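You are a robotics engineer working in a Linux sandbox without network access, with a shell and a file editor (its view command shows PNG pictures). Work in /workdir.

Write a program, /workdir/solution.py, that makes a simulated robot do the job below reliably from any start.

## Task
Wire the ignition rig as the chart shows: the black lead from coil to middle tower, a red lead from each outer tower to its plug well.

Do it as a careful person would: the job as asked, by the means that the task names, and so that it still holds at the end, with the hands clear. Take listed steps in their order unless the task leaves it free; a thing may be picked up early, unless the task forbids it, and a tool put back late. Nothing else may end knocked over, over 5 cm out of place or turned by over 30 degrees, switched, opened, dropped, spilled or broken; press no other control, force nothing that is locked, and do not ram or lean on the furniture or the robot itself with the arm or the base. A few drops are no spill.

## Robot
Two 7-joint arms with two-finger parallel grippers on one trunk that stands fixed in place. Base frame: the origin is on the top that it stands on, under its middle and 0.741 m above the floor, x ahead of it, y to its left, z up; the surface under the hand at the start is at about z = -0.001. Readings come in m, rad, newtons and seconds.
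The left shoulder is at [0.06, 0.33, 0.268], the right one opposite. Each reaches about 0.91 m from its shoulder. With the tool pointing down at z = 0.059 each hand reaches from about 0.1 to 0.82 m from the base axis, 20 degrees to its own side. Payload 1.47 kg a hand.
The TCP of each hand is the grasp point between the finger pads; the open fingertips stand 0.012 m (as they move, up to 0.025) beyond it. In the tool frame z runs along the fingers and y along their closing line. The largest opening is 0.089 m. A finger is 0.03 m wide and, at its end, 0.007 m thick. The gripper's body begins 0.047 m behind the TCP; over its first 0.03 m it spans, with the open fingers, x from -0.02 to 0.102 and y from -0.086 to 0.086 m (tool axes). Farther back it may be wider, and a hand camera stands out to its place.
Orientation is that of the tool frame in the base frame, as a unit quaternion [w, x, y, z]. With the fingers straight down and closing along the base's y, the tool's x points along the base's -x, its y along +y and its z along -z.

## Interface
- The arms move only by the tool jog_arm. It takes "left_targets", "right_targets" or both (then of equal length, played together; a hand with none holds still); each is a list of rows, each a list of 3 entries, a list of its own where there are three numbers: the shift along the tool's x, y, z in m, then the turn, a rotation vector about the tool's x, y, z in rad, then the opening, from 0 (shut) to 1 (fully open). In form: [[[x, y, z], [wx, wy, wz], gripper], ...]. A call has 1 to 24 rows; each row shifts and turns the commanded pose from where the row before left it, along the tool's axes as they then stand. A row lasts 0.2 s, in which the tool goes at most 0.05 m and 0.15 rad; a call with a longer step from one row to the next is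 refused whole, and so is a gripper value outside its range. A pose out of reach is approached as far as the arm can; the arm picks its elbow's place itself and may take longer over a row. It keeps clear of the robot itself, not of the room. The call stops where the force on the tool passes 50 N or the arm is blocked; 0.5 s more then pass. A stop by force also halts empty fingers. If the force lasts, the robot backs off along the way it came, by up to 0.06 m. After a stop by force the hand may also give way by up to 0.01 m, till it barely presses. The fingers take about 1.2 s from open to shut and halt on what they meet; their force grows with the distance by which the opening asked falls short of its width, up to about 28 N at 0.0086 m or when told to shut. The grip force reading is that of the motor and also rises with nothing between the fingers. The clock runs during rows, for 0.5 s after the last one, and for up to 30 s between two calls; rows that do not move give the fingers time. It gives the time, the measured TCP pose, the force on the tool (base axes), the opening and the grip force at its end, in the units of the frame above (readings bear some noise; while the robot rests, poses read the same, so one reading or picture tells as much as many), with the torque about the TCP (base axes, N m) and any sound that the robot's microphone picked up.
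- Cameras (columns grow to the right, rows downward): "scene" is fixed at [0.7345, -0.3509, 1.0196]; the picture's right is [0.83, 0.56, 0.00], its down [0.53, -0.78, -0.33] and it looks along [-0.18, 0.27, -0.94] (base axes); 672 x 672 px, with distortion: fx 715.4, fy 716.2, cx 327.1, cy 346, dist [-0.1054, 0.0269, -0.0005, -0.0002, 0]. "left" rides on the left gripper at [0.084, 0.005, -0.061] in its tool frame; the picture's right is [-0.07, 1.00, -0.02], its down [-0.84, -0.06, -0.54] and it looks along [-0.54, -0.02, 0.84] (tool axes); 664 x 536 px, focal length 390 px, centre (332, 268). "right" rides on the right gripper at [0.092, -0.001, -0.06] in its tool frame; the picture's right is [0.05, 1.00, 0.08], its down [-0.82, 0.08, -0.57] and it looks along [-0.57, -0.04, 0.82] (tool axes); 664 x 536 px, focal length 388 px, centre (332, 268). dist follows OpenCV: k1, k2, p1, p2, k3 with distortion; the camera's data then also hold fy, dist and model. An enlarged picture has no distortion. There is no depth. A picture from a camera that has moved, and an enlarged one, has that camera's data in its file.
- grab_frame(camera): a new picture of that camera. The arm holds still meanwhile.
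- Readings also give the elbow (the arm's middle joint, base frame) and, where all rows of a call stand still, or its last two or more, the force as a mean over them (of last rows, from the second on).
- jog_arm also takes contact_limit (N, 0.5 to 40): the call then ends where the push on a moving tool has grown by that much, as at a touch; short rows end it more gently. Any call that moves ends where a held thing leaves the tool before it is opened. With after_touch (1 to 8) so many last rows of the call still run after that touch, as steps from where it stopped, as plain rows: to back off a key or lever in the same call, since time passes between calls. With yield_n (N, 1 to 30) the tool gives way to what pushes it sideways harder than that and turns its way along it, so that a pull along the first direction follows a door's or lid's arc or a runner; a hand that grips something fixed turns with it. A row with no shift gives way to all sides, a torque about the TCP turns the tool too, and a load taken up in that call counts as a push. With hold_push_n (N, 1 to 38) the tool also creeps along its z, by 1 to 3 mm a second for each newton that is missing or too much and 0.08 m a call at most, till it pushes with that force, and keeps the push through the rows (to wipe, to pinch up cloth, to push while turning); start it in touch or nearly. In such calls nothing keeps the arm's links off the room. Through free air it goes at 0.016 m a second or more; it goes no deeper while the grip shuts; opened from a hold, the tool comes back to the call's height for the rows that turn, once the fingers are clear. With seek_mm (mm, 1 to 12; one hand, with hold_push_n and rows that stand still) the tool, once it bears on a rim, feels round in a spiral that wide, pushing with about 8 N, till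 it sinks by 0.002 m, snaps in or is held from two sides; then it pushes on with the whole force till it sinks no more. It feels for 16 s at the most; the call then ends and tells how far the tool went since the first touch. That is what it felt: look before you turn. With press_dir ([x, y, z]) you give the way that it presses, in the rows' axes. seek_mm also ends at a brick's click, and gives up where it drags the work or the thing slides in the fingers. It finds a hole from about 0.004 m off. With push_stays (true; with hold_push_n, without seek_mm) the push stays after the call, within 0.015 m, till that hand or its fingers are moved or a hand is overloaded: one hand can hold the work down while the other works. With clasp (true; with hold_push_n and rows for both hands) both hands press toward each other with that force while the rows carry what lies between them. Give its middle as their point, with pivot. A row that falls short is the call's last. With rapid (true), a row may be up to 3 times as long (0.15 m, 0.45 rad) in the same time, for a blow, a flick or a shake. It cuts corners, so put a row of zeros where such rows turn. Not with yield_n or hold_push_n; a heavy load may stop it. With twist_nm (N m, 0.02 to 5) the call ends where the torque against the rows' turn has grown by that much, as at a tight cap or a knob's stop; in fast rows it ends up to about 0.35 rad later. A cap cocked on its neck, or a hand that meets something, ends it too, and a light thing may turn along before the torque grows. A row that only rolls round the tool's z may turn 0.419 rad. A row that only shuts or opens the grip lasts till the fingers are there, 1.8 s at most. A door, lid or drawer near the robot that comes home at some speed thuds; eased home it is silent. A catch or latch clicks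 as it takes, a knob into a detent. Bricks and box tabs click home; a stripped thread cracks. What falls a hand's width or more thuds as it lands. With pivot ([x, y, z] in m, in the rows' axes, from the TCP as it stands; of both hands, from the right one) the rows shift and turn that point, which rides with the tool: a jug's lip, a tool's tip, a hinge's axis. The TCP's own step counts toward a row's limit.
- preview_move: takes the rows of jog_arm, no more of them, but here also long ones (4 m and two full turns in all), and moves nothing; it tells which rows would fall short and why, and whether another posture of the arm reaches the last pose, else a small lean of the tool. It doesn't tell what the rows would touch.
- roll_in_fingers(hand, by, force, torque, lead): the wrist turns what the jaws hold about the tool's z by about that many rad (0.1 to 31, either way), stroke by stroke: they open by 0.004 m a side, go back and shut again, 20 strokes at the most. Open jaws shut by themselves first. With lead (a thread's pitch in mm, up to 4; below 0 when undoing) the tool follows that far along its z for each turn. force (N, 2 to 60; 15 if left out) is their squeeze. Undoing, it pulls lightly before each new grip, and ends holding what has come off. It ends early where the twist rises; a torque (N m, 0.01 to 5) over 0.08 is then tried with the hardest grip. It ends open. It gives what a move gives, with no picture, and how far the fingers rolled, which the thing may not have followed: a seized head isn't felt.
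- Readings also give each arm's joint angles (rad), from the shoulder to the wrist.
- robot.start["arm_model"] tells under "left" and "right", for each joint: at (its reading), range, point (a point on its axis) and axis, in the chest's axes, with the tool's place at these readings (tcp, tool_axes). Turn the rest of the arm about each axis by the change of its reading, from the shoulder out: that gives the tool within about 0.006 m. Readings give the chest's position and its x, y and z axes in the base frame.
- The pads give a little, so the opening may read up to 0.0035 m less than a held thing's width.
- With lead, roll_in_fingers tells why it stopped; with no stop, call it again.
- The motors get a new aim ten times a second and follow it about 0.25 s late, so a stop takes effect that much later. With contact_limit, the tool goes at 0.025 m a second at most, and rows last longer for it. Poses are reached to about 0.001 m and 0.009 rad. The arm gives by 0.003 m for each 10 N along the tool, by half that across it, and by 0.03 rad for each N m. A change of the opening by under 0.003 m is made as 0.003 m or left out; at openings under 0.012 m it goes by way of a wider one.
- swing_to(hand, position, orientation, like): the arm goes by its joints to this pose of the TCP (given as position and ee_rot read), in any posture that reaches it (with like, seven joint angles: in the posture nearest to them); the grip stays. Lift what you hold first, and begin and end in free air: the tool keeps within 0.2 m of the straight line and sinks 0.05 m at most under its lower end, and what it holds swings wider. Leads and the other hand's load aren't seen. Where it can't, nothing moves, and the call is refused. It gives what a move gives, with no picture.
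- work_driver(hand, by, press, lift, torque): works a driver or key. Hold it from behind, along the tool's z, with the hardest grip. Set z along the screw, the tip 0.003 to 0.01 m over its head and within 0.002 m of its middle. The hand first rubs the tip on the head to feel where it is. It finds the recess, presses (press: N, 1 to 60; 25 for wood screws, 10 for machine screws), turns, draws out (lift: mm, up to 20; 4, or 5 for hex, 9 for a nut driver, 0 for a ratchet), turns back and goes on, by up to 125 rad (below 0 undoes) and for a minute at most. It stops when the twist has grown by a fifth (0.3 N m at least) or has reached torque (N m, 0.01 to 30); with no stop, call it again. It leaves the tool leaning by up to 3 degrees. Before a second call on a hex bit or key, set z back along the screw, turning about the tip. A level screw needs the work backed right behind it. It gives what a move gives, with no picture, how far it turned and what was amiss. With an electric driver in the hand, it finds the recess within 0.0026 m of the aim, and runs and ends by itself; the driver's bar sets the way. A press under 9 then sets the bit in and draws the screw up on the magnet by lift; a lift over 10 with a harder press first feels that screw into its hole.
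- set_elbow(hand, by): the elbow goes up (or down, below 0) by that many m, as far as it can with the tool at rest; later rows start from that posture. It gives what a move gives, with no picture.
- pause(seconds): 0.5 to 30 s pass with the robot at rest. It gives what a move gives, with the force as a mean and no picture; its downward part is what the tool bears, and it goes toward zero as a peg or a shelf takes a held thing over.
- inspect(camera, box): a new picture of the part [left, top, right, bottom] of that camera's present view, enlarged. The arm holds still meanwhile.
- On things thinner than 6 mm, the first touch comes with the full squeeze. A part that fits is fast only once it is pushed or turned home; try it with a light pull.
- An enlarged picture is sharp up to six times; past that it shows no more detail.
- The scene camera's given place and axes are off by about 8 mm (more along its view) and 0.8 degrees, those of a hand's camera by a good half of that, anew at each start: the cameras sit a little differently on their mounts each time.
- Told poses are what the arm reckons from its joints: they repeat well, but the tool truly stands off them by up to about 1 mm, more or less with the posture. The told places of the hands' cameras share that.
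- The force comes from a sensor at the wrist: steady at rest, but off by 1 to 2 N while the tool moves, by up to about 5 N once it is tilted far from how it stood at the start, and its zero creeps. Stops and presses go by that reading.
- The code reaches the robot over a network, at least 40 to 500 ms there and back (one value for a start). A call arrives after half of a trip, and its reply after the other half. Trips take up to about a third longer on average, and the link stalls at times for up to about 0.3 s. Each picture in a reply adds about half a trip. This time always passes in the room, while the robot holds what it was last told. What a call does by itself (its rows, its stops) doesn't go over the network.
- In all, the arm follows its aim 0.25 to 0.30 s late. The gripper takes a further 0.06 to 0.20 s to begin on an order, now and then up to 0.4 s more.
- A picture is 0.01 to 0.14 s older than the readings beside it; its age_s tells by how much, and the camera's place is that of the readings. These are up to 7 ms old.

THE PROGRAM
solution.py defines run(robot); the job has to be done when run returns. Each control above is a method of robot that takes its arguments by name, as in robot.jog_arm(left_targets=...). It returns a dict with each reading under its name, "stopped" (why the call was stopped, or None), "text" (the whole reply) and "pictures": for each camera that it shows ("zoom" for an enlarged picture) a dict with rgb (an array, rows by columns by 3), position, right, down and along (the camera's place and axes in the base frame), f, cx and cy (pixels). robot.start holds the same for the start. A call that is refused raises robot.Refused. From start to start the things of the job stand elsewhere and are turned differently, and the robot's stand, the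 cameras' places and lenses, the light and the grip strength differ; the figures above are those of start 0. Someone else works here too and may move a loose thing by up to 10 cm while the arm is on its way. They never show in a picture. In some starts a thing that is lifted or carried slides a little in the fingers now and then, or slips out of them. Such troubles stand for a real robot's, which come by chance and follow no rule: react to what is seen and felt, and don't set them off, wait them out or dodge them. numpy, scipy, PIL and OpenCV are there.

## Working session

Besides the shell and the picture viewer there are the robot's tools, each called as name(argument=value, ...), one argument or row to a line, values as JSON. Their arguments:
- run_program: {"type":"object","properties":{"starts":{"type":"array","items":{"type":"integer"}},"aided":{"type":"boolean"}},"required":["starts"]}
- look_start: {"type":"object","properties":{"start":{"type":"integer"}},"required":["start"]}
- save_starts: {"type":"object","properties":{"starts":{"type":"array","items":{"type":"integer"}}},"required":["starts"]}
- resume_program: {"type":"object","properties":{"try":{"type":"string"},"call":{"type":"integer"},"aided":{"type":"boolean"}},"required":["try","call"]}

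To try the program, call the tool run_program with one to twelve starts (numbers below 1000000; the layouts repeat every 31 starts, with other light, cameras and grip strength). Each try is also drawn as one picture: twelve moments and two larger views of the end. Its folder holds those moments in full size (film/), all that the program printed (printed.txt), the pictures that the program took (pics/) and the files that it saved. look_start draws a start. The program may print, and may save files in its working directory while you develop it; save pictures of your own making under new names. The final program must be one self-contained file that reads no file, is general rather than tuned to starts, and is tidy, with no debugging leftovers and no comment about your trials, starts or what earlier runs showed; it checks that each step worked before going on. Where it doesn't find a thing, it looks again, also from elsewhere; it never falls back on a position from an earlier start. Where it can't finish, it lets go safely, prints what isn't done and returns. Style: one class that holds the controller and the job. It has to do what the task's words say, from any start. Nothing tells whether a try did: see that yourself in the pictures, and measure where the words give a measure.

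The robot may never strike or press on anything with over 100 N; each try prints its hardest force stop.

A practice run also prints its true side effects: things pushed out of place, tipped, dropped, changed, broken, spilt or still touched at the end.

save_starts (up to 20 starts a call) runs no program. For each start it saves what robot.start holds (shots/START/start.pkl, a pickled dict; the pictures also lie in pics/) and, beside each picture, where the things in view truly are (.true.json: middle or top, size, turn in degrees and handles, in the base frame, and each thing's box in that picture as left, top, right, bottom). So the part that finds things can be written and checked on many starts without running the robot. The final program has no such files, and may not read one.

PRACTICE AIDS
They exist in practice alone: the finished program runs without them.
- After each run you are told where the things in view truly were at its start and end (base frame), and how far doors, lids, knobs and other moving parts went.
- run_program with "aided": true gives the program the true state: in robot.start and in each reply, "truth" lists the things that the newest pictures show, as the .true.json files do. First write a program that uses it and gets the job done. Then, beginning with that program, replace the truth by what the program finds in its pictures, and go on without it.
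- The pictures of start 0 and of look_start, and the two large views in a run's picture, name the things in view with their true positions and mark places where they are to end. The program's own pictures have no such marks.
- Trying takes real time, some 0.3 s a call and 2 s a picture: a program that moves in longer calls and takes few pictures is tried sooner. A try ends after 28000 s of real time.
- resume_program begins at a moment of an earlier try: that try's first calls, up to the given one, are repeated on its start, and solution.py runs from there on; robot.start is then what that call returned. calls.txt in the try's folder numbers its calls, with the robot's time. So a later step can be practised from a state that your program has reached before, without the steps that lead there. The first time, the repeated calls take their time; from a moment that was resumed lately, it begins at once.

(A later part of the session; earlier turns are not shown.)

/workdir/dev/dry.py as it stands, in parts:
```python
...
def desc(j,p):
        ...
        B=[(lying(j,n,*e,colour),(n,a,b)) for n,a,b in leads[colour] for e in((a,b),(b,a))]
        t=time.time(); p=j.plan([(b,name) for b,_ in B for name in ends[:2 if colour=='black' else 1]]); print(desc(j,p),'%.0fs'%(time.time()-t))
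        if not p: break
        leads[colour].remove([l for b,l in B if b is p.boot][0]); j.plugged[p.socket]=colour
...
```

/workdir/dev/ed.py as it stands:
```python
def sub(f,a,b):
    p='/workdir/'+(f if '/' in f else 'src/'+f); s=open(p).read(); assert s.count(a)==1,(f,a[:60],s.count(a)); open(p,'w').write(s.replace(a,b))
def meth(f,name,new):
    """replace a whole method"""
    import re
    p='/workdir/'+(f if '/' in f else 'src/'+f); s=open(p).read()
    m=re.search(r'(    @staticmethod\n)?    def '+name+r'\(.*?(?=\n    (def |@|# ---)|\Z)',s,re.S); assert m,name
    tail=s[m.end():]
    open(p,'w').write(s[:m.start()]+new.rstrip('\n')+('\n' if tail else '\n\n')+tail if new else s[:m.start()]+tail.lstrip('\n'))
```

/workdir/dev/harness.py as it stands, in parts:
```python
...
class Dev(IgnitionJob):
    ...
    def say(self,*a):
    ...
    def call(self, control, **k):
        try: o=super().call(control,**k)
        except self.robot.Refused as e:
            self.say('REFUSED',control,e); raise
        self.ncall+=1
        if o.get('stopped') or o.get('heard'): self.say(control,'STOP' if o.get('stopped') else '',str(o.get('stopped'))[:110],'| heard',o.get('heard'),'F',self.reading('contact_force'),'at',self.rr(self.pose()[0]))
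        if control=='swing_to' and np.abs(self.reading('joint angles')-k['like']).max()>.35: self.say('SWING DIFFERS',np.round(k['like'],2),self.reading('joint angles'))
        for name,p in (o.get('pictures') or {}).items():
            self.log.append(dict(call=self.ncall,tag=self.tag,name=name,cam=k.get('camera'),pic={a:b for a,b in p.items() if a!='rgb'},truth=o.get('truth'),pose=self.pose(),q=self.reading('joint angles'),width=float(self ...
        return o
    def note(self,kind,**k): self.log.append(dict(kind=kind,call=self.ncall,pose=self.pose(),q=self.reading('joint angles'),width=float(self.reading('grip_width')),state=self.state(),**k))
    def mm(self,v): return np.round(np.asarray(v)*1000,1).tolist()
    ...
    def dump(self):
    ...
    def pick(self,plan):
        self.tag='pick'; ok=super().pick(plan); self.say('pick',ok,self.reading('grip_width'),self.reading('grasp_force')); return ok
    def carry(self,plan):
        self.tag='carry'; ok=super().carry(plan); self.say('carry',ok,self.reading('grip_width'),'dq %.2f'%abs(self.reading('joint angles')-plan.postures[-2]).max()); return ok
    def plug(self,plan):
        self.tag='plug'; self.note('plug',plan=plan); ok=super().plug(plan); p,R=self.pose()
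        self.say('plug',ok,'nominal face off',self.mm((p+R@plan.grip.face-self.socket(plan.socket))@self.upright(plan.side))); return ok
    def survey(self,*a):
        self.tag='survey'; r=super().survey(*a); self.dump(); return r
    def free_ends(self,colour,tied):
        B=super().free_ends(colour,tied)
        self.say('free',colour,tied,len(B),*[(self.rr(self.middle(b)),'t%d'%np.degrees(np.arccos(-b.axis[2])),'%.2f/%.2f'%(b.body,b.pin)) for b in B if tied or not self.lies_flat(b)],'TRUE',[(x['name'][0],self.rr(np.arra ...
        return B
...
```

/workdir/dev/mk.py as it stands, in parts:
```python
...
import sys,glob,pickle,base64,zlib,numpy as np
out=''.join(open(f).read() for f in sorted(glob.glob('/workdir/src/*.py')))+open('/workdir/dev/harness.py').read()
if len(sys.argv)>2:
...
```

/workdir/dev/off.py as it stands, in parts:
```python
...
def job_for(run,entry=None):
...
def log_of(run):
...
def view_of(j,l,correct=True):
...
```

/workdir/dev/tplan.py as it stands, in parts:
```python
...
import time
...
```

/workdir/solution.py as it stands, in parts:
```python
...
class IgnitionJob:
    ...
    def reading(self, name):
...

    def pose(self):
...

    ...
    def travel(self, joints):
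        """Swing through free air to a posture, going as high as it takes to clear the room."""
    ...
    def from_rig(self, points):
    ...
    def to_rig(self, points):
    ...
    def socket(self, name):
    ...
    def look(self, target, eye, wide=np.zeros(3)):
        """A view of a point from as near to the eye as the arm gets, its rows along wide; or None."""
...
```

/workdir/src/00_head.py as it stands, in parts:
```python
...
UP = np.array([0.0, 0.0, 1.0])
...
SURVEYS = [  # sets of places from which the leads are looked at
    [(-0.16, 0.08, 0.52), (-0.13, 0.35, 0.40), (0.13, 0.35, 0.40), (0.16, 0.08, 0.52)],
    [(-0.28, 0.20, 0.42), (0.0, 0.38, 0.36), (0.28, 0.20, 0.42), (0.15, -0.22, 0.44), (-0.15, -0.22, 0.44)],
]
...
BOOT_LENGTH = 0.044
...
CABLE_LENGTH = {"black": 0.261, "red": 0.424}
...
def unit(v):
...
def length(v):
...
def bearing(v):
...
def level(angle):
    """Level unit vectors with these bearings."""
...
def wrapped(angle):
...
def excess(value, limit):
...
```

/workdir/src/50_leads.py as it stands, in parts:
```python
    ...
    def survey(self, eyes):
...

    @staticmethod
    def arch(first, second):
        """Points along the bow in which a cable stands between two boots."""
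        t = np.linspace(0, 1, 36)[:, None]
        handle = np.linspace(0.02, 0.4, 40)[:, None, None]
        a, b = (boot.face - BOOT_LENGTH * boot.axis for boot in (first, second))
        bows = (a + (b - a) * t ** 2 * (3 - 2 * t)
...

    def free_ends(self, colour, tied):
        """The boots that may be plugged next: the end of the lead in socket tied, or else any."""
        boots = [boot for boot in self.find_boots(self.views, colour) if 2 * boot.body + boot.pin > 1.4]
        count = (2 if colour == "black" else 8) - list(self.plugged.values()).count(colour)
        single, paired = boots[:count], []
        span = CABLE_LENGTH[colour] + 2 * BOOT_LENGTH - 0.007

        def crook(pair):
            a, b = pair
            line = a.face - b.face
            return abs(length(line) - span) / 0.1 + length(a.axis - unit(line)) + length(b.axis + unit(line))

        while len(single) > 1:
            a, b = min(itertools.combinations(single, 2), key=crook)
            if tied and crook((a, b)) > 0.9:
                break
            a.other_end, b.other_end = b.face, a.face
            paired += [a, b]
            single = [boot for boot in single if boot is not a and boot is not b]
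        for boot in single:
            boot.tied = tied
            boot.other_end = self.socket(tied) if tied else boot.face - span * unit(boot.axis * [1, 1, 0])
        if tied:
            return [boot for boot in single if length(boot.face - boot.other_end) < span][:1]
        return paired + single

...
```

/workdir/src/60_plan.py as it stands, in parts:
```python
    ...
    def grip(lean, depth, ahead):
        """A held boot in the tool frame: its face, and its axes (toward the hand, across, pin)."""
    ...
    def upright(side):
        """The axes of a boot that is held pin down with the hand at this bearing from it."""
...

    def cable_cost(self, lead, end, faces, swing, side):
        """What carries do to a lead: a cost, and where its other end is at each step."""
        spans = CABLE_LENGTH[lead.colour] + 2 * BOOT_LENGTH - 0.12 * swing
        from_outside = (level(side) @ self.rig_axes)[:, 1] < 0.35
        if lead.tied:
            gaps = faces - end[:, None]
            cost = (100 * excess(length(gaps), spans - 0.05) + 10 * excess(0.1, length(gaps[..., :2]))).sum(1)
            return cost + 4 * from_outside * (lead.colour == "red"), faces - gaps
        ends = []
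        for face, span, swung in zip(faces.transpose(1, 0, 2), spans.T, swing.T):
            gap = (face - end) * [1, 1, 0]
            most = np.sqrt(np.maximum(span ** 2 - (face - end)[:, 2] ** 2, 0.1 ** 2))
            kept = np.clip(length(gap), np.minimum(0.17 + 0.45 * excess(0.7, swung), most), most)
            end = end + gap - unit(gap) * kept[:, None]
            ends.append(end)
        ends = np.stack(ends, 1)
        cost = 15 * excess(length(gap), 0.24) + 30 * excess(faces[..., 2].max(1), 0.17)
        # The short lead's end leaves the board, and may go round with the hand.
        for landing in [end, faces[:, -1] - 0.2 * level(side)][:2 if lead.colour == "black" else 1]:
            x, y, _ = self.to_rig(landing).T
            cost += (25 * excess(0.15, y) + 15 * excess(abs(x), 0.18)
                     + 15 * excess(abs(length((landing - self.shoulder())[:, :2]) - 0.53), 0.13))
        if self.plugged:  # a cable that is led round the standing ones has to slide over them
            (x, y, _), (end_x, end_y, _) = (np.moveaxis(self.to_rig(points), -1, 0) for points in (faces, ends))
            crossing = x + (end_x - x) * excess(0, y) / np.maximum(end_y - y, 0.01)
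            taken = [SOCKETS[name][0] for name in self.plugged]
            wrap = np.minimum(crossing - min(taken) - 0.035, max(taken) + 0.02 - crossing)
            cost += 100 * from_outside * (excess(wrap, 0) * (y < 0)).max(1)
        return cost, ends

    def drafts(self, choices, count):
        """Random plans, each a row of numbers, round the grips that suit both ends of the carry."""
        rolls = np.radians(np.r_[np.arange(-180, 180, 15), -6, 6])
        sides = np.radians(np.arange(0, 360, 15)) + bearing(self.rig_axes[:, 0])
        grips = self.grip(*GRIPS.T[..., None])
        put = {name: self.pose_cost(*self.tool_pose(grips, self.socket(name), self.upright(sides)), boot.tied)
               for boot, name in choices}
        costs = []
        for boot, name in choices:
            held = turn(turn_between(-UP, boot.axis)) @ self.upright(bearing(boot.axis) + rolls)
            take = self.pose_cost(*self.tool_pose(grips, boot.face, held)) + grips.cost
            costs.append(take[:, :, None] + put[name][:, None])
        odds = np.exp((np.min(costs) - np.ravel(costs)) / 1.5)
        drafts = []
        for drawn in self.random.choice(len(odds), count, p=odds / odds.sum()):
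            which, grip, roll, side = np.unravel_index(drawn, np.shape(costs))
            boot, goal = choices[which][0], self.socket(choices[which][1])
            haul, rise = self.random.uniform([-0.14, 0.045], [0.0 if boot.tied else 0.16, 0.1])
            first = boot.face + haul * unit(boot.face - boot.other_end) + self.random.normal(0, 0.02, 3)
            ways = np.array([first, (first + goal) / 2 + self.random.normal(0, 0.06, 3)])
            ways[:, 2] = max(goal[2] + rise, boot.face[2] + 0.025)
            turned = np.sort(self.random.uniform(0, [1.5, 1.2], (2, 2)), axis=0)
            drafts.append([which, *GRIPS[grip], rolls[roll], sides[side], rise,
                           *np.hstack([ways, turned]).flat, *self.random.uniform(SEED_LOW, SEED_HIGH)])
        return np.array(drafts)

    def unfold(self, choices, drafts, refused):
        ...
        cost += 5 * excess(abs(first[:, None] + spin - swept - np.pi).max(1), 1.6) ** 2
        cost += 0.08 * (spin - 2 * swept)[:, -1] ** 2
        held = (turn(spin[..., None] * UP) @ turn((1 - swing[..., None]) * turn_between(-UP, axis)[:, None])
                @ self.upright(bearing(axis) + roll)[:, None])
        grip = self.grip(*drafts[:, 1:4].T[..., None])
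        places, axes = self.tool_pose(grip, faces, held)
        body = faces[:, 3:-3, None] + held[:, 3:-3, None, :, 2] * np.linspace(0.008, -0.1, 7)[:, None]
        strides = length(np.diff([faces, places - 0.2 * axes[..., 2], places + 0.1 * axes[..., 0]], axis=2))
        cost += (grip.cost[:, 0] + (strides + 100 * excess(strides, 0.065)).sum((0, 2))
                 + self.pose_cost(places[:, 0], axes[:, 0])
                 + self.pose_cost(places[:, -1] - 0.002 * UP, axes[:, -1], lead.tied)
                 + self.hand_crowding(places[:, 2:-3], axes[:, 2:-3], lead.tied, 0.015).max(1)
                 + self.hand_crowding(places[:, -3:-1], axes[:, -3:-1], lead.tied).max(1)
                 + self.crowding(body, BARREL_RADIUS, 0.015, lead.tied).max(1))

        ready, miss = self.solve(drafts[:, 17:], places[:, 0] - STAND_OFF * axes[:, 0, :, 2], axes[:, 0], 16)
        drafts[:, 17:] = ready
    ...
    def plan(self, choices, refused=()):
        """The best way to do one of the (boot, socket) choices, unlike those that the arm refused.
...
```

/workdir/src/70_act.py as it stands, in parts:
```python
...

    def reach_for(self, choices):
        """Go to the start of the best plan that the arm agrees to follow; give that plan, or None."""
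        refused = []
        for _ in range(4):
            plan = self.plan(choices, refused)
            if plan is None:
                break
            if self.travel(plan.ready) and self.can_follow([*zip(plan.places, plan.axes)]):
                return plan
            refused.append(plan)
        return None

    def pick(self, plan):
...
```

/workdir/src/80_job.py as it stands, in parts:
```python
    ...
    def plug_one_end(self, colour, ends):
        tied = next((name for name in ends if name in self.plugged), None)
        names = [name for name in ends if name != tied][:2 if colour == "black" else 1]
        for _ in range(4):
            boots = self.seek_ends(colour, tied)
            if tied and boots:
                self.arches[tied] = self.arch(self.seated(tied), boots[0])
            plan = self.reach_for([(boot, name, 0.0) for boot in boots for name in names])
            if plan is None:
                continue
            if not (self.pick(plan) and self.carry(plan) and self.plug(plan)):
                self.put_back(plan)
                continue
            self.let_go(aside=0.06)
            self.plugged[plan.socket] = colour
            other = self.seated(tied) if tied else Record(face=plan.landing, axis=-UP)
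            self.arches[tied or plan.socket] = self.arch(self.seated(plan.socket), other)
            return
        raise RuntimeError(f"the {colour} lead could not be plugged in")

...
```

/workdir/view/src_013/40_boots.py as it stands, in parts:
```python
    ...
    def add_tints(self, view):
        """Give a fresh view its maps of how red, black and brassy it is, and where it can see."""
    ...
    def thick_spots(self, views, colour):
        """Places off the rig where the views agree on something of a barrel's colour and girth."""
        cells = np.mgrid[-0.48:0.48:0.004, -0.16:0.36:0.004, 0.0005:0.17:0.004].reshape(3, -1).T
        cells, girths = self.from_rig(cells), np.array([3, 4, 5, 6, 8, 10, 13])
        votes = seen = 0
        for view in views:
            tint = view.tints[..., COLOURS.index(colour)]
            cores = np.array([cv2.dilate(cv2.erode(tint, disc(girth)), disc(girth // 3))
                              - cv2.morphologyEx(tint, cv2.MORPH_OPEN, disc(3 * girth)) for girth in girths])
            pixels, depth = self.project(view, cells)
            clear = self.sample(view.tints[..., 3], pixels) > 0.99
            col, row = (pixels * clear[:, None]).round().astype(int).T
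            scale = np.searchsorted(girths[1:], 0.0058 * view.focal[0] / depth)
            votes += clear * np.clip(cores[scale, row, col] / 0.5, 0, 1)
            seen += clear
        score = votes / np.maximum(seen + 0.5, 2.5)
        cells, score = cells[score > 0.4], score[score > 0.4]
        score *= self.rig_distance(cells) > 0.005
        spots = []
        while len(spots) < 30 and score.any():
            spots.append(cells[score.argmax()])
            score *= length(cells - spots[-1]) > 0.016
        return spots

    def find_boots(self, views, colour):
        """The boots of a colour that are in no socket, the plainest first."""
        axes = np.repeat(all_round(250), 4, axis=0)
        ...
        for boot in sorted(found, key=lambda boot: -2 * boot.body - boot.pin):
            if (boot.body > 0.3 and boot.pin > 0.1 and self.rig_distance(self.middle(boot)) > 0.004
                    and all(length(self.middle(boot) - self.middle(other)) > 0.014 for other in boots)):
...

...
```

```bash
cd /workdir/dev; python - <<'E'
from ed import *
sub('60_plan.py','cost + 4 * from_outside * (lead.colour == "red")','cost + 15 * from_outside * (lead.colour == "red")')
sub('dev/dry.py',"print(desc(j,p),'%.0fs'%(time.time()-t))","""
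        if p.cost>9 and colour=='red':
            p2=j.plan([(b,ends[1]) for b,_ in B])
            if p2.cost+3<p.cost: p=p2
        print(desc(j,p))""")
sub('dev/dry.py',"else 1]]); \n","else 1]])\n")
E
export OMP_NUM_THREADS=1 OPENBLAS_NUM_THREADS=1; (python dry.py 3 6 10 5 7 > ../view/a.txt 2>&1 &  python dry.py 2 9 17 19 8 > ../view/b.txt 2>&1; wait); cat ../view/a.txt ../view/b.txt | awk '/==/{printf "\n%s ",$0; next}{printf "%s:%s/%s ",$1,$3,substr($6,5)}'; echo; cat ../view/a.txt ../view/b.txt | grep -E '^ *(A|1) ' | head -12
```

```text
== 3 left [0.545 0.289 0.008] 176.0 middle:c3.5/-57 coil:c1.4/79 D:c3.7/-127 2:c2.1/88 A:c8.5/138 1:c2.8/74 B:c3.1/56 3:c1.6/102 C:c4.1/68 4:c1.6/104 
== 6 left [0.52  0.234 0.008] 176.0 middle:c3.6/-66 coil:c1.3/81 D:c3.3/-108 2:c2.2/86 A:c7.7/136 1:c2.8/75 B:c3.3/45 3:c1.7/102 C:c3.7/70 4:c1.8/106 
== 10 left [0.555 0.28  0.008] 180.0 middle:c3.1/-102 coil:c1.2/83 D:c3.5/-124 2:c2.3/82 1:c6.8/-65 A:c9.0/133 B:c2.8/60 3:c1.9/96 C:c3.1/69 4:c1.8/104 
== 5 right [ 0.525 -0.34   0.008] 0.0 middle:c2.7/-102 coil:c2.2/99 D:c3.8/-124 2:c2.4/117 A:c8.0/138 1:c2.8/105 B:c3.3/145 3:c3.5/101 C:c4.8/74 4:c1.7/105 
== 7 right [ 0.535 -0.292  0.008] -2.0 middle:c2.8/-94 coil:c2.6/109 D:c4.1/-126 2:c2.4/128 A:c7.8/133 1:c2.7/122 B:c3.3/137 3:c3.8/106 C:c5.6/80 4:c1.7/102 
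== 2 left [0.53  0.209 0.008] 176.0 middle:c3.2/-90 coil:c1.1/93 D:c3.2/-125 2:c2.2/82 1:c7.0/-82 A:c9.1/133 B:c2.7/60 3:c2.0/97 C:c3.4/78 4:c1.9/101 
== 9 left [0.565 0.315 0.008] 180.0 middle:c3.5/-70 coil:c1.1/87 D:c3.3/-123 2:c2.2/84 A:c10.0/134 1:c3.6/71 B:c2.9/61 3:c1.8/99 C:c4.5/77 4:c1.8/104 
== 17 left [0.525 0.237 0.008] 178.0 middle:c3.1/-94 coil:c1.2/88 D:c3.4/-121 2:c2.2/86 1:c6.1/-82 A:c9.0/135 B:c3.1/60 3:c1.9/97 C:c3.3/74 4:c1.8/106 
== 19 left [0.56  0.231 0.008] 174.0 middle:c3.4/-73 coil:c1.1/89 D:c3.1/-116 2:c2.3/80 1:c7.5/-69 A:c9.0/133 B:c2.7/62 3:c2.1/97 C:c3.7/73 4:c1.9/103 
== 8 right [ 0.51  -0.214  0.008] 6.0 middle:c2.6/-90 coil:c2.6/105 D:c4.1/-130 2:c2.4/129 1:c6.1/105 A:c9.1/133 B:c3.1/145 3:c3.6/103 C:c4.7/79 4:c1.8/104 
     A [-167,150,8] c8.5 g38/7.0/-6 r0 side138 [[-298,188,156,0.1,0.7],[-76,102,135,0.6,0.6]] soft -10 37 [177,157]
     1 [177,157,14] c2.8 g28/14.0/4 r-13 side74 [[99,115,102,0.7,0.3],[-59,79,127,1.0,0.2]] soft 21 37 
     A [-167,150,8] c7.7 g42/6.8/-6 r0 side136 [[-262,150,164,0.3,0.6],[-97,58,149,0.7,1.0]] soft -12 37 [189,150]
     1 [189,150,14] c2.8 g28/14.0/4 r-16 side75 [[78,119,102,0.6,0.8],[-66,95,102,0.7,1.0]] soft 22 37 
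     1 [-167,150,8] c6.8 g28/7.0/4 r0 side-65 [[-144,180,102,0.6,0.6],[-262,57,132,1.0,1.0]] soft 17 5 [103,133]
     A [28,99,14] c9.0 g39/6.7/-4 r66 side133 [[17,74,115,0.7,0.7],[28,56,117,1.0,0.9]] soft -10 37 
     A [-167,150,8] c8.0 g46/7.0/-4 r0 side138 [[-263,217,134,0.4,1.0],[-3,75,153,0.8,1.0]] soft -13 37 [176,163]
     1 [176,163,14] c2.8 g27/14.0/4 r32 side105 [[53,117,102,0.7,1.0],[-147,65,102,0.8,0.9]] soft 35 37 
     A [-337,177,8] c7.8 g20/6.4/-1 r-1 side133 [[-214,97,148,0.3,1.0],[-27,74,147,0.7,1.0]] soft -8 37 [167,177]
     1 [167,177,14] c2.7 g27/13.9/4 r40 side122 [[-9,101,102,0.8,0.1],[-41,89,106,0.8,1.0]] soft 34 37 
     1 [-167,150,8] c7.0 g60/6.4/4 r-1 side-82 [[-144,135,117,0.1,0.5],[-146,189,164,0.8,0.9]] soft 20 17 [140,123]
     A [35,84,14] c9.1 g39/6.1/-5 r48 side133 [[16,54,102,0.7,0.4],[33,13,172,0.9,0.6]] soft -9 37 
```

```bash
cd /workdir/dev; python - <<'E'
from ed import *
sub('60_plan.py','''        from_outside = (level(side) @ self.rig_axes)[:, 1] < 0.35
''','')
sub('60_plan.py','return cost + 15 * from_outside * (lead.colour == "red"), faces - gaps','return cost, faces - gaps')
s=open('/workdir/src/60_plan.py').read()
a=s.index('        if self.plugged:  # a cable'); b=s.index('        return cost, ends')
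open('/workdir/src/60_plan.py','w').write(s[:a]+'''        if self.plugged:  # a cable must not be led round the standing ones
            x, y, _ = np.moveaxis(self.to_rig(faces), -1, 0)
            cost += 60 * (excess(x, x[:, -1:] + 0.04) * (y < 0)).max(1)
'''+s[b:])
sub('60_plan.py','''        ends = np.stack(ends, 1)
''','')
sub('60_plan.py','return cost, ends','return cost, np.stack(ends, 1)')
sub('60_plan.py','''    def cable_cost(''','''    def side_cost(self, side):
        """Once a red lead stands, the hand keeps to the side of the rig on which the leads lie."""
        return 20.0 * ("red" in self.plugged.values()) * ((level(side) @ self.rig_axes)[..., 1] < 0.35)

    def cable_cost(''')
sub('60_plan.py','put[name][:, None])','put[name][:, None] + self.side_cost(sides))')
sub('60_plan.py','cost += (grip.cost[:, 0] + ','cost += (grip.cost[:, 0] + self.side_cost(side) + ')
meth('70_act.py','reach_for','''    def reach_for(self, choices):
        """Go to the start of a good plan that the arm agrees to follow; give that plan, or None."""
        plans, refused = [], []
        for bearable in (10, 12, 16, 22, 30):
            plans = sorted(plans + [self.plan(choices, refused)], key=lambda plan: plan.cost)
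            if plans[0].cost < bearable:
                plan = plans.pop(0)
                if self.travel(plan.ready) and self.can_follow([*zip(plan.places, plan.axes)]):
                    return plan
                refused.append(plan)
        return None
''')
sub('80_job.py','''            plan = self.reach_for([(boot, name, 0.0) for boot in boots for name in names])
            if plan is None:''','''            plan = boots and self.reach_for([*itertools.product(boots, names)])
            if not plan:''')
meth('50_leads.py','survey','''    def survey(self, target, eye):
        view = self.look(target, eye, self.rig_axes[:, 0])
        if view:
            self.views.append(self.add_tints(view))

    def seek_ends(self, colour, tied):
        """Look for the boots that may be plugged next, from more and more places."""
        self.views = []
        for eyes in SURVEYS:
            for x, y, z in eyes:
                self.survey(self.from_rig((0.3 * x, 0.05 + 0.2 * y, 0.08)), self.from_rig((x, y, z)))
            boots = self.find_boots(self.views, colour)
            ends = self.free_ends(boots, colour, tied)
            for doubtful in [boot for boot in boots if not self.is_plain(boot)][:2]:
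                if not ends:
                    for side in np.arange(4) * np.pi / 2 + bearing(doubtful.axis):
                        self.survey(doubtful.face, doubtful.face + 0.22 * (level(side) + UP))
                    ends = self.free_ends(self.find_boots(self.views, colour), colour, tied)
            if ends:
                return ends
        return []
''')
meth('50_leads.py','free_ends','''    def free_ends(self, boots, colour, tied):
        """Of these boots the end of the lead in socket tied, or else the ends of the loose leads."""
        count = (2 if colour == "black" else 8) - list(self.plugged.values()).count(colour)
        single, pairs = [boot for boot in boots if self.is_plain(boot)][:count], []
        span = CABLE_LENGTH[colour] + 2 * BOOT_LENGTH - 0.007

        def crook(pair):
            a, b = pair
            line = a.face - b.face
            return abs(length(line) - span) / 0.1 + length(a.axis - unit(line)) + length(b.axis + unit(line))

        def neck_height(boot):
            return self.to_rig(boot.face - BOOT_LENGTH * boot.axis)[2]

        all_seen = len(single) == count
        while len(single) > 1:
            a, b = min(itertools.combinations(single, 2), key=crook)
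            if tied and crook((a, b)) > 0.9:
                break
            a.other_end, b.other_end = b.face, a.face
            pairs.append([a, b])
            single = [boot for boot in single if boot is not a and boot is not b]
        for boot in single:
            boot.tied = tied
            boot.other_end = self.socket(tied) if tied else boot.face - span * unit(boot.axis * [1, 1, 0])
        if not tied:
            return sum(pairs, single)
        single = sorted((boot for boot in single if length(boot.face - boot.other_end) < span), key=neck_height)
        return [boot for boot in single[-1:] if neck_height(boot) > 0.022 or all_seen and len(single) == 1]
''')
sub('40_boots.py','''            if (boot.body > 0.3 and boot.pin > 0.1 and self.rig_distance''','''            if (boot.body > 0.3 and self.rig_distance''')
sub('40_boots.py','''    @staticmethod
    def middle(boot):''','''    @staticmethod
    def is_plain(boot):
        return boot.pin > 0.15 and 2 * boot.body + boot.pin > 1.5

    @staticmethod
    def middle(boot):''')
sub('40_boots.py','-0.16:0.36:0.004, 0.0005:0.17:0.004','-0.28:0.40:0.004, 0.0005:0.19:0.004')
sub('00_head.py','[(-0.28, 0.20, 0.42), (0.0, 0.38, 0.36), (0.28, 0.20, 0.42), (0.15, -0.22, 0.44), (-0.15, -0.22, 0.44)]','[(0.35, 0.15, 0.42), (0.25, -0.25, 0.44), (-0.10, -0.25, 0.44), (-0.35, 0.15, 0.42)]')
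H='dev/harness.py'
meth(H,'plan','''    def plan(self,choices,refused=()):
        self.note('plan',choices=choices); p=super().plan(choices,refused); r=self.rr
        self.say('PLAN',p.socket,r(p.boot.face),'c%.1f'%p.cost,'g%.0f/%.1f/%.0f'%(np.degrees(p.draft[1]),*p.draft[2:4]*1e3),'r%.0f'%np.degrees(p.draft[4]),'side%.0f'%np.degrees(wrapped(p.side-bearing(self.rig_axes[:,0]))),'' if p.boot.tied else r(p.landing)[:2])
        return p
    def can_follow(self,poses):
        ok=super().can_follow(poses)
        if not ok or self.ncall<45: self.say('preview',ok,self.now['text'][:200])
        return ok
    def press(self,grip,goal):
        self.trace=[]; self.pg=(grip,goal,self.reading('contact_force')); r=super().press(grip,goal); t=self.trace; del self.trace,self.pg
        self.say('press',r[0],'%.1f'%(r[1]*1e3),*(t if not r[0] else [len(t),t[0],t[-3] if len(t)>2 else ''])); return r
''')
sub(H,"        if o.get('stopped') or o.get('heard'):","""        if hasattr(self,'pg'):
            g,goal,F=self.pg; p,R=self.pose(); F=self.reading('contact_force')-F
            self.trace.append('%.1f:%.0f/%.0f'%((p+R@g.face-goal)[2]*1e3,F[2],length(F[:2])))
        if o.get('stopped') or o.get('heard') not in(None,'snap'):""")
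sub(H,"def free_ends(self,colour,tied):\n        B=super().free_ends(colour,tied)","def free_ends(self,boots,colour,tied):\n        B=super().free_ends(boots,colour,tied); self.dump()")
sub(H,"r=super().survey(*a); self.dump(); return r","return super().survey(*a)")
sub(H,"self.say('plug',ok,'nominal face off',self.mm((p+R@plan.grip.face-self.socket(plan.socket))@self.upright(plan.side))); return ok","self.say('PLUGGED' if ok else 'PLUG FAILED',plan.socket); return ok")
sub(H,"self.say('pick',ok,self.reading('grip_width'),self.reading('grasp_force'));","ok or self.say('PICK FAILED',self.reading('grip_width'));")
sub(H,"self.say('carry',ok,","ok or self.say('CARRY FAILED',")
E
export OMP_NUM_THREADS=1 OPENBLAS_NUM_THREADS=1; python - <<'E'
from off import *
import time
for run,sel in (('012_start12',None),('012_start0',(390,393,396,399))):
    L=[l for l in log_of(run) if l.get('tag')=='survey']
    L=[l for l in L if l['call'] in sel] if sel else L[-13:-4]
    j=job_for(run,L[-1]); V=[]
    for l in L:
        jj=job_for(run,l); V.append(jj.add_tints(view_of(jj,l)))
    c='red' if sel else 'black'
    t=time.time(); B=j.find_boots(V,c); print(run,j.plugged,len(V),round(time.time()-t,1))
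    for b in B: print('  ',(j.to_rig(j.middle(b))*1e3).round(),round(b.body,2),round(b.pin,2))
    print(len(j.free_ends(B,c,list(j.plugged)[-1])))
E
cd ..; python dev/mk.py run_full.py; python -m py_compile solution.py
```

```text
012_start12 {'middle': 'black'} 9 7.2
   [ 266. -137.  128.] 0.77 0.05
   [-160. -161.  112.] 0.35 0.42
   [ 145. -305.  167.] 0.52 0.0
   [-436.  257.  167.] 0.48 0.0
   [-141. -173.  139.] 0.36 0.18
   [-337.  234.  189.] 0.39 0.07
   [236. 381. 160.] 0.42 -0.01
   [-470.  170.  105.] 0.41 -0.02
   [-427.   21.   -7.] 0.37 0.05
   [ 220. -287.   86.] 0.36 0.04
   [-135. -164.   -3.] 0.3 0.14
   [-410.  212.  191.] 0.36 0.0
   [ 166. -237.  180.] 0.36 0.0
   [-471.  224.  188.] 0.37 -0.03
   [ 203. -245.  111.] 0.33 0.02
0
012_start0 {'middle': 'black', 'coil': 'black', 'D': 'red', '2': 'red', 'A': 'red', '1': 'red', 'B': 'red'} 4 4.3
   [-326.  122.    8.] 0.88 0.73
   [ 79. 177.  20.] 0.88 0.61
   [155. 122.   7.] 0.8 0.6
   [138. -66. 120.] 0.44 0.52
   [168. -64. 112.] 0.39 0.46
   [-94. -20. 168.] 0.6 0.0
   [ 129. -100.   51.] 0.42 0.22
   [100.  19. 160.] 0.45 0.15
   [121. -87.  68.] 0.35 0.35
   [ 63.  23. 176.] 0.42 0.2
   [127. -68. 109.] 0.54 -0.05
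1
```

run_program(
  starts=[0,1,2,3,9,12],
  aided=true,
)

```text
start 0: the program ran to its end; ended at 751 s after 485 calls; force stops 0; side effects: none; picture: runs/014_start0/film.png
truly, at the start (base frame, m): coil lead middle [0.555, -0.119, 0.011]; black lead boot middle [0.396, -0.136, 0.015], turned 98.0 degrees; black lead boot middle [0.714, -0.102, 0.015], turned -87.0 degrees; red plug lead middle [0.468, -0.101, 0.011]; red lead boot middle [0.229, -0.127, 0.015], turned -90.0 degrees; red lead boot middle [0.706, -0.075, 0.015], turned -95.0 degrees; red plug lead middle [0.634, -0.056, 0.011]; red lead boot middle [0.395, -0.082, 0.015], turned -103.0 degrees; red lead boot middle [0.872, -0.03, 0.015], turned 113.0 degrees; red plug lead middle [0.462, -0.047, 0.011]; red lead boot middle [0.223, -0.073, 0.015], turned -90.0 degrees; red lead boot middle [0.7, -0.022, 0.015], turned -95.0 degrees; red plug lead middle [0.628, -0.002, 0.011]; red lead boot middle [0.389, -0.028, 0.015], turned -103.0 degrees; red lead boot middle [0.866, 0.023, 0.015], turned 113.0 degrees; ignition chart middle [0.469, 0.346, 0.131], turned 6.0 degrees
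truly, at the end (base frame, m): coil lead middle [0.707, -0.197, 0.216]; black lead boot middle [0.76, -0.193, 0.125], turned -109.0 degrees; black lead boot middle [0.65, -0.206, 0.131], turned -115.0 degrees; red plug lead middle [0.552, -0.22, 0.216]; red lead boot middle [0.677, -0.227, 0.121], turned 89.0 degrees; red lead boot middle [0.437, -0.228, 0.083], turned 26.0 degrees; red plug lead middle [0.597, -0.184, 0.2]; red lead boot middle [0.623, -0.184, 0.121], turned -26.0 degrees; red lead boot middle [0.497, -0.222, 0.083], turned 33.0 degrees; red plug lead middle [0.534, -0.23, 0.162]; red lead boot middle [0.629, -0.232, 0.121], turned -30.0 degrees; red lead boot middle [0.377, -0.234, 0.083], turned 6.0 degrees; red plug lead middle [0.599, -0.192, 0.229]; red lead boot middle [0.556, -0.215, 0.083], turned -157.0 degrees; red lead boot middle [0.672, -0.179, 0.121], turned 101.0 degrees; ignition board middle [0.558, -0.143, 0.003], turned 6.0 degrees

start 1: the program ran to its end; ended at 681 s after 407 calls; force stops 0; side effects: none; picture: runs/014_start1/film.png
truly, at the start (base frame, m): coil lead middle [0.531, -0.166, 0.005]; black lead boot middle [0.371, -0.178, 0.009], turned 97.0 degrees; black lead boot middle [0.69, -0.153, 0.009], turned -89.0 degrees; red plug lead middle [0.444, -0.145, 0.005]; red lead boot middle [0.205, -0.165, 0.009], turned -92.0 degrees; red lead boot middle [0.683, -0.126, 0.009], turned -97.0 degrees; red plug lead middle [0.611, -0.105, 0.005]; red lead boot middle [0.372, -0.124, 0.009], turned -105.0 degrees; red lead boot middle [0.851, -0.085, 0.009], turned 112.0 degrees; red plug lead middle [0.44, -0.092, 0.005]; red lead boot middle [0.2, -0.111, 0.009], turned -92.0 degrees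; red lead boot middle [0.679, -0.072, 0.009], turned -97.0 degrees; red plug lead middle [0.607, -0.051, 0.005]; red lead boot middle [0.368, -0.07, 0.009], turned -105.0 degrees; red lead boot middle [0.846, -0.032, 0.009], turned 112.0 degrees; ignition rig middle [0.539, -0.261, 0.057], turned 5.0 degrees
truly, at the end (base frame, m): coil lead middle [0.678, -0.248, 0.211]; black lead boot middle [0.734, -0.245, 0.119], turned -138.0 degrees; black lead boot middle [0.624, -0.255, 0.125], turned -108.0 degrees; red plug lead middle [0.496, -0.26, 0.202]; red lead boot middle [0.602, -0.28, 0.115], turned -16.0 degrees; red lead boot middle [0.35, -0.276, 0.077], turned 144.0 degrees; red plug lead middle [0.551, -0.266, 0.215]; red lead boot middle [0.529, -0.262, 0.077], turned -66.0 degrees; red lead boot middle [0.645, -0.228, 0.115], turned 83.0 degrees; red plug lead middle [0.527, -0.268, 0.213]; red lead boot middle [0.41, -0.271, 0.077], turned 9.0 degrees; red lead boot middle [0.65, -0.276, 0.115], turned -67.0 degrees; red plug lead middle [0.545, -0.299, 0.201]; red lead boot middle [0.598, -0.233, 0.115], turned -40.0 degrees; red lead boot middle [0.469, -0.267, 0.077], turned -116.0 degrees; ignition board middle [0.533, -0.189, -0.003], turned 5.0 degrees

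start 2: the program ran to its end; ended at 703 s after 413 calls; force stops 0; side effects: none; picture: runs/014_start2/film.png
truly, at the start (base frame, m): coil lead middle [0.524, 0.115, 0.012]; black lead boot middle [0.683, 0.102, 0.016], turned -92.0 degrees; black lead boot middle [0.364, 0.128, 0.016], turned 82.0 degrees; red plug lead middle [0.606, 0.081, 0.012]; red lead boot middle [0.846, 0.061, 0.016], turned 79.0 degrees; red lead boot middle [0.367, 0.101, 0.016], turned 74.0 degrees; red plug lead middle [0.435, 0.068, 0.012]; red lead boot middle [0.674, 0.048, 0.016], turned 66.0 degrees; red lead boot middle [0.196, 0.088, 0.016], turned -78.0 degrees; red plug lead middle [0.602, 0.027, 0.012]; red lead boot middle [0.841, 0.007, 0.016], turned 79.0 degrees; red lead boot middle [0.363, 0.047, 0.016], turned 74.0 degrees; red plug lead middle [0.43, 0.014, 0.012]; red lead boot middle [0.67, -0.006, 0.016], turned 66.0 degrees; red lead boot middle [0.191, 0.034, 0.016], turned -78.0 degrees; ignition rig middle [0.532, 0.21, 0.064], turned 175.0 degrees
truly, at the end (base frame, m): coil lead middle [0.395, 0.219, 0.217]; black lead boot middle [0.338, 0.227, 0.126], turned -68.0 degrees; black lead boot middle [0.448, 0.217, 0.132], turned -17.0 degrees; red plug lead middle [0.499, 0.203, 0.23]; red lead boot middle [0.542, 0.209, 0.084], turned 114.0 degrees; red lead boot middle [0.421, 0.196, 0.122], turned -109.0 degrees; red plug lead middle [0.596, 0.228, 0.215]; red lead boot middle [0.473, 0.239, 0.122], turned 119.0 degrees; red lead boot middle [0.721, 0.195, 0.084], turned 8.0 degrees; red plug lead middle [0.552, 0.209, 0.229]; red lead boot middle [0.602, 0.205, 0.084], turned 122.0 degrees; red lead boot middle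 [0.469, 0.192, 0.122], turned -119.0 degrees; red plug lead middle [0.554, 0.232, 0.219]; red lead boot middle [0.426, 0.244, 0.122], turned -108.0 degrees; red lead boot middle [0.662, 0.2, 0.084], turned -19.0 degrees; ignition board middle [0.526, 0.139, 0.004], turned 175.0 degrees

start 3: the program ran to its end; ended at 699 s after 412 calls; force stops 0; side effects: none; picture: runs/014_start3/film.png
truly, at the start (base frame, m): coil lead middle [0.534, 0.19, 0.01]; black lead boot middle [0.694, 0.181, 0.014], turned -91.0 degrees; black lead boot middle [0.374, 0.198, 0.014], turned 84.0 degrees; red plug lead middle [0.617, 0.158, 0.01]; red lead boot middle [0.857, 0.146, 0.014], turned 81.0 degrees; red lead boot middle [0.378, 0.171, 0.014], turned 76.0 degrees; red plug lead middle [0.447, 0.14, 0.01]; red lead boot middle [0.686, 0.128, 0.014], turned 68.0 degrees; red lead boot middle [0.207, 0.152, 0.014], turned -76.0 degrees; red plug lead middle [0.615, 0.104, 0.01]; red lead boot middle [0.855, 0.092, 0.014], turned 81.0 degrees; red lead boot middle [0.375, 0.117, 0.014], turned 76.0 degrees; red plug lead middle [0.444, 0.086, 0.01]; red lead boot middle [0.683, 0.074, 0.014], turned 68.0 degrees; red lead boot middle [0.204, 0.098, 0.014], turned -76.0 degrees; ignition rig middle [0.539, 0.285, 0.062], turned 177.0 degrees
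truly, at the end (base frame, m): coil lead middle [0.405, 0.29, 0.215]; black lead boot middle [0.455, 0.29, 0.13], turned -83.0 degrees; black lead boot middle [0.345, 0.295, 0.124], turned 163.0 degrees; red plug lead middle [0.561, 0.277, 0.227]; red lead boot middle [0.61, 0.281, 0.082], turned 77.0 degrees; red lead boot middle [0.477, 0.265, 0.12], turned -125.0 degrees; red plug lead middle [0.497, 0.274, 0.229]; red lead boot middle [0.55, 0.285, 0.082], turned 124.0 degrees; red lead boot middle [0.429, 0.267, 0.12], turned -126.0 degrees; red plug lead middle [0.555, 0.3, 0.218]; red lead boot middle [0.432, 0.315, 0.12], turned -111.0 degrees; red lead boot middle [0.67, 0.279, 0.082], turned -58.0 degrees; red plug lead middle [0.571, 0.298, 0.172]; red lead boot middle [0.481, 0.312, 0.12], turned 135.0 degrees; red lead boot middle [0.729, 0.276, 0.082], turned 135.0 degrees; ignition board middle [0.536, 0.213, 0.002], turned 177.0 degrees

start 9: the program ran to its end; ended at 783 s after 460 calls; force stops 0; side effects: none; picture: runs/014_start9/film.png
truly, at the start (base frame, m): coil lead middle [0.557, 0.217, 0.006]; black lead boot middle [0.717, 0.213, 0.01], turned -89.0 degrees; black lead boot middle [0.397, 0.22, 0.01], turned 85.0 degrees; red plug lead middle [0.641, 0.188, 0.006]; red lead boot middle [0.881, 0.183, 0.01], turned 82.0 degrees; red lead boot middle [0.401, 0.193, 0.01], turned 77.0 degrees; red plug lead middle [0.471, 0.165, 0.006]; red lead boot middle [0.711, 0.159, 0.01], turned 69.0 degrees; red lead boot middle [0.231, 0.17, 0.01], turned -74.0 degrees; red plug lead middle [0.64, 0.134, 0.006]; red lead boot middle [0.88, 0.129, 0.01], turned 82.0 degrees; red lead boot middle [0.4, 0.139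, 0.01], turned 77.0 degrees; red plug lead middle [0.47, 0.111, 0.006]; red lead boot middle [0.71, 0.105, 0.01], turned 69.0 degrees; red lead boot middle [0.23, 0.116, 0.01], turned -74.0 degrees; ignition rig middle [0.559, 0.313, 0.057], turned 179.0 degrees
truly, at the end (base frame, m): coil lead middle [0.419, 0.314, 0.211]; black lead boot middle [0.364, 0.317, 0.12], turned -57.0 degrees; black lead boot middle [0.475, 0.314, 0.126], turned -26.0 degrees; red plug lead middle [0.526, 0.291, 0.222]; red lead boot middle [0.57, 0.313, 0.077], turned 98.0 degrees; red lead boot middle [0.45, 0.291, 0.116], turned -128.0 degrees; red plug lead middle [0.571, 0.322, 0.212]; red lead boot middle [0.451, 0.339, 0.115], turned -110.0 degrees; red lead boot middle [0.689, 0.31, 0.078], turned -141.0 degrees; red plug lead middle [0.59, 0.309, 0.222]; red lead boot middle [0.63, 0.311, 0.077], turned 130.0 degrees; red lead boot middle [0.498, 0.291, 0.116], turned -126.0 degrees; red plug lead middle [0.616, 0.307, 0.207]; red lead boot middle [0.499, 0.338, 0.115], turned 141.0 degrees; red lead boot middle [0.749, 0.308, 0.078], turned 55.0 degrees; ignition board middle [0.558, 0.241, -0.003], turned 179.0 degrees

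start 12: the program ran to its end; ended at 705 s after 442 calls; force stops 0; side effects: none; picture: runs/014_start12/film.png
truly, at the start (base frame, m): coil lead middle [0.539, -0.257, 0.012]; black lead boot middle [0.381, -0.234, 0.016], turned 84.0 degrees; black lead boot middle [0.698, -0.279, 0.016], turned -101.0 degrees; red plug lead middle [0.459, -0.218, 0.011]; red lead boot middle [0.697, -0.252, 0.016], turned -109.0 degrees; red plug lead middle [0.631, -0.215, 0.011]; red lead boot middle [0.393, -0.182, 0.016], turned -117.0 degrees; red lead boot middle [0.869, -0.249, 0.016], turned 99.0 degrees; red plug lead middle [0.467, -0.165, 0.011]; red lead boot middle [0.704, -0.198, 0.016], turned -109.0 degrees; red plug lead middle [0.639, -0.162, 0.011]; red lead boot middle [0.401, -0.128, 0.016], turned -117.0 degrees; red lead boot middle [0.876, -0.195, 0.016], turned 99.0 degrees; ignition rig middle [0.526, -0.352, 0.063], turned -8.0 degrees; ignition chart middle [0.555, 0.213, 0.131], turned -6.0 degrees; ignition board middle [0.536, -0.281, 0.003], turned -8.0 degrees
truly, at the end (base frame, m): coil lead middle [0.662, -0.368, 0.217]; black lead boot middle [0.72, -0.379, 0.125], turned 165.0 degrees; black lead boot middle [0.61, -0.364, 0.131], turned -108.0 degrees; red plug lead middle [0.505, -0.36, 0.219]; red lead boot middle [0.631, -0.391, 0.121], turned 48.0 degrees; red lead boot middle [0.398, -0.333, 0.084], turned 8.0 degrees; red plug lead middle [0.515, -0.338, 0.23]; red lead boot middle [0.457, -0.342, 0.083], turned -93.0 degrees; red lead boot middle [0.591, -0.337, 0.121], turned 41.0 degrees; red plug lead middle [0.466, -0.348, 0.217]; red lead boot middle [0.583, -0.384, 0.121], turned -40.0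 degrees; red lead boot middle [0.339, -0.325, 0.083], turned 162.0 degrees; red plug lead middle [0.57, -0.343, 0.23]; red lead boot middle [0.516, -0.351, 0.083], turned -107.0 degrees; red lead boot middle [0.638, -0.343, 0.121], turned 61.0 degrees; ignition board middle [0.536, -0.281, 0.003], turned -8.0 degrees
```

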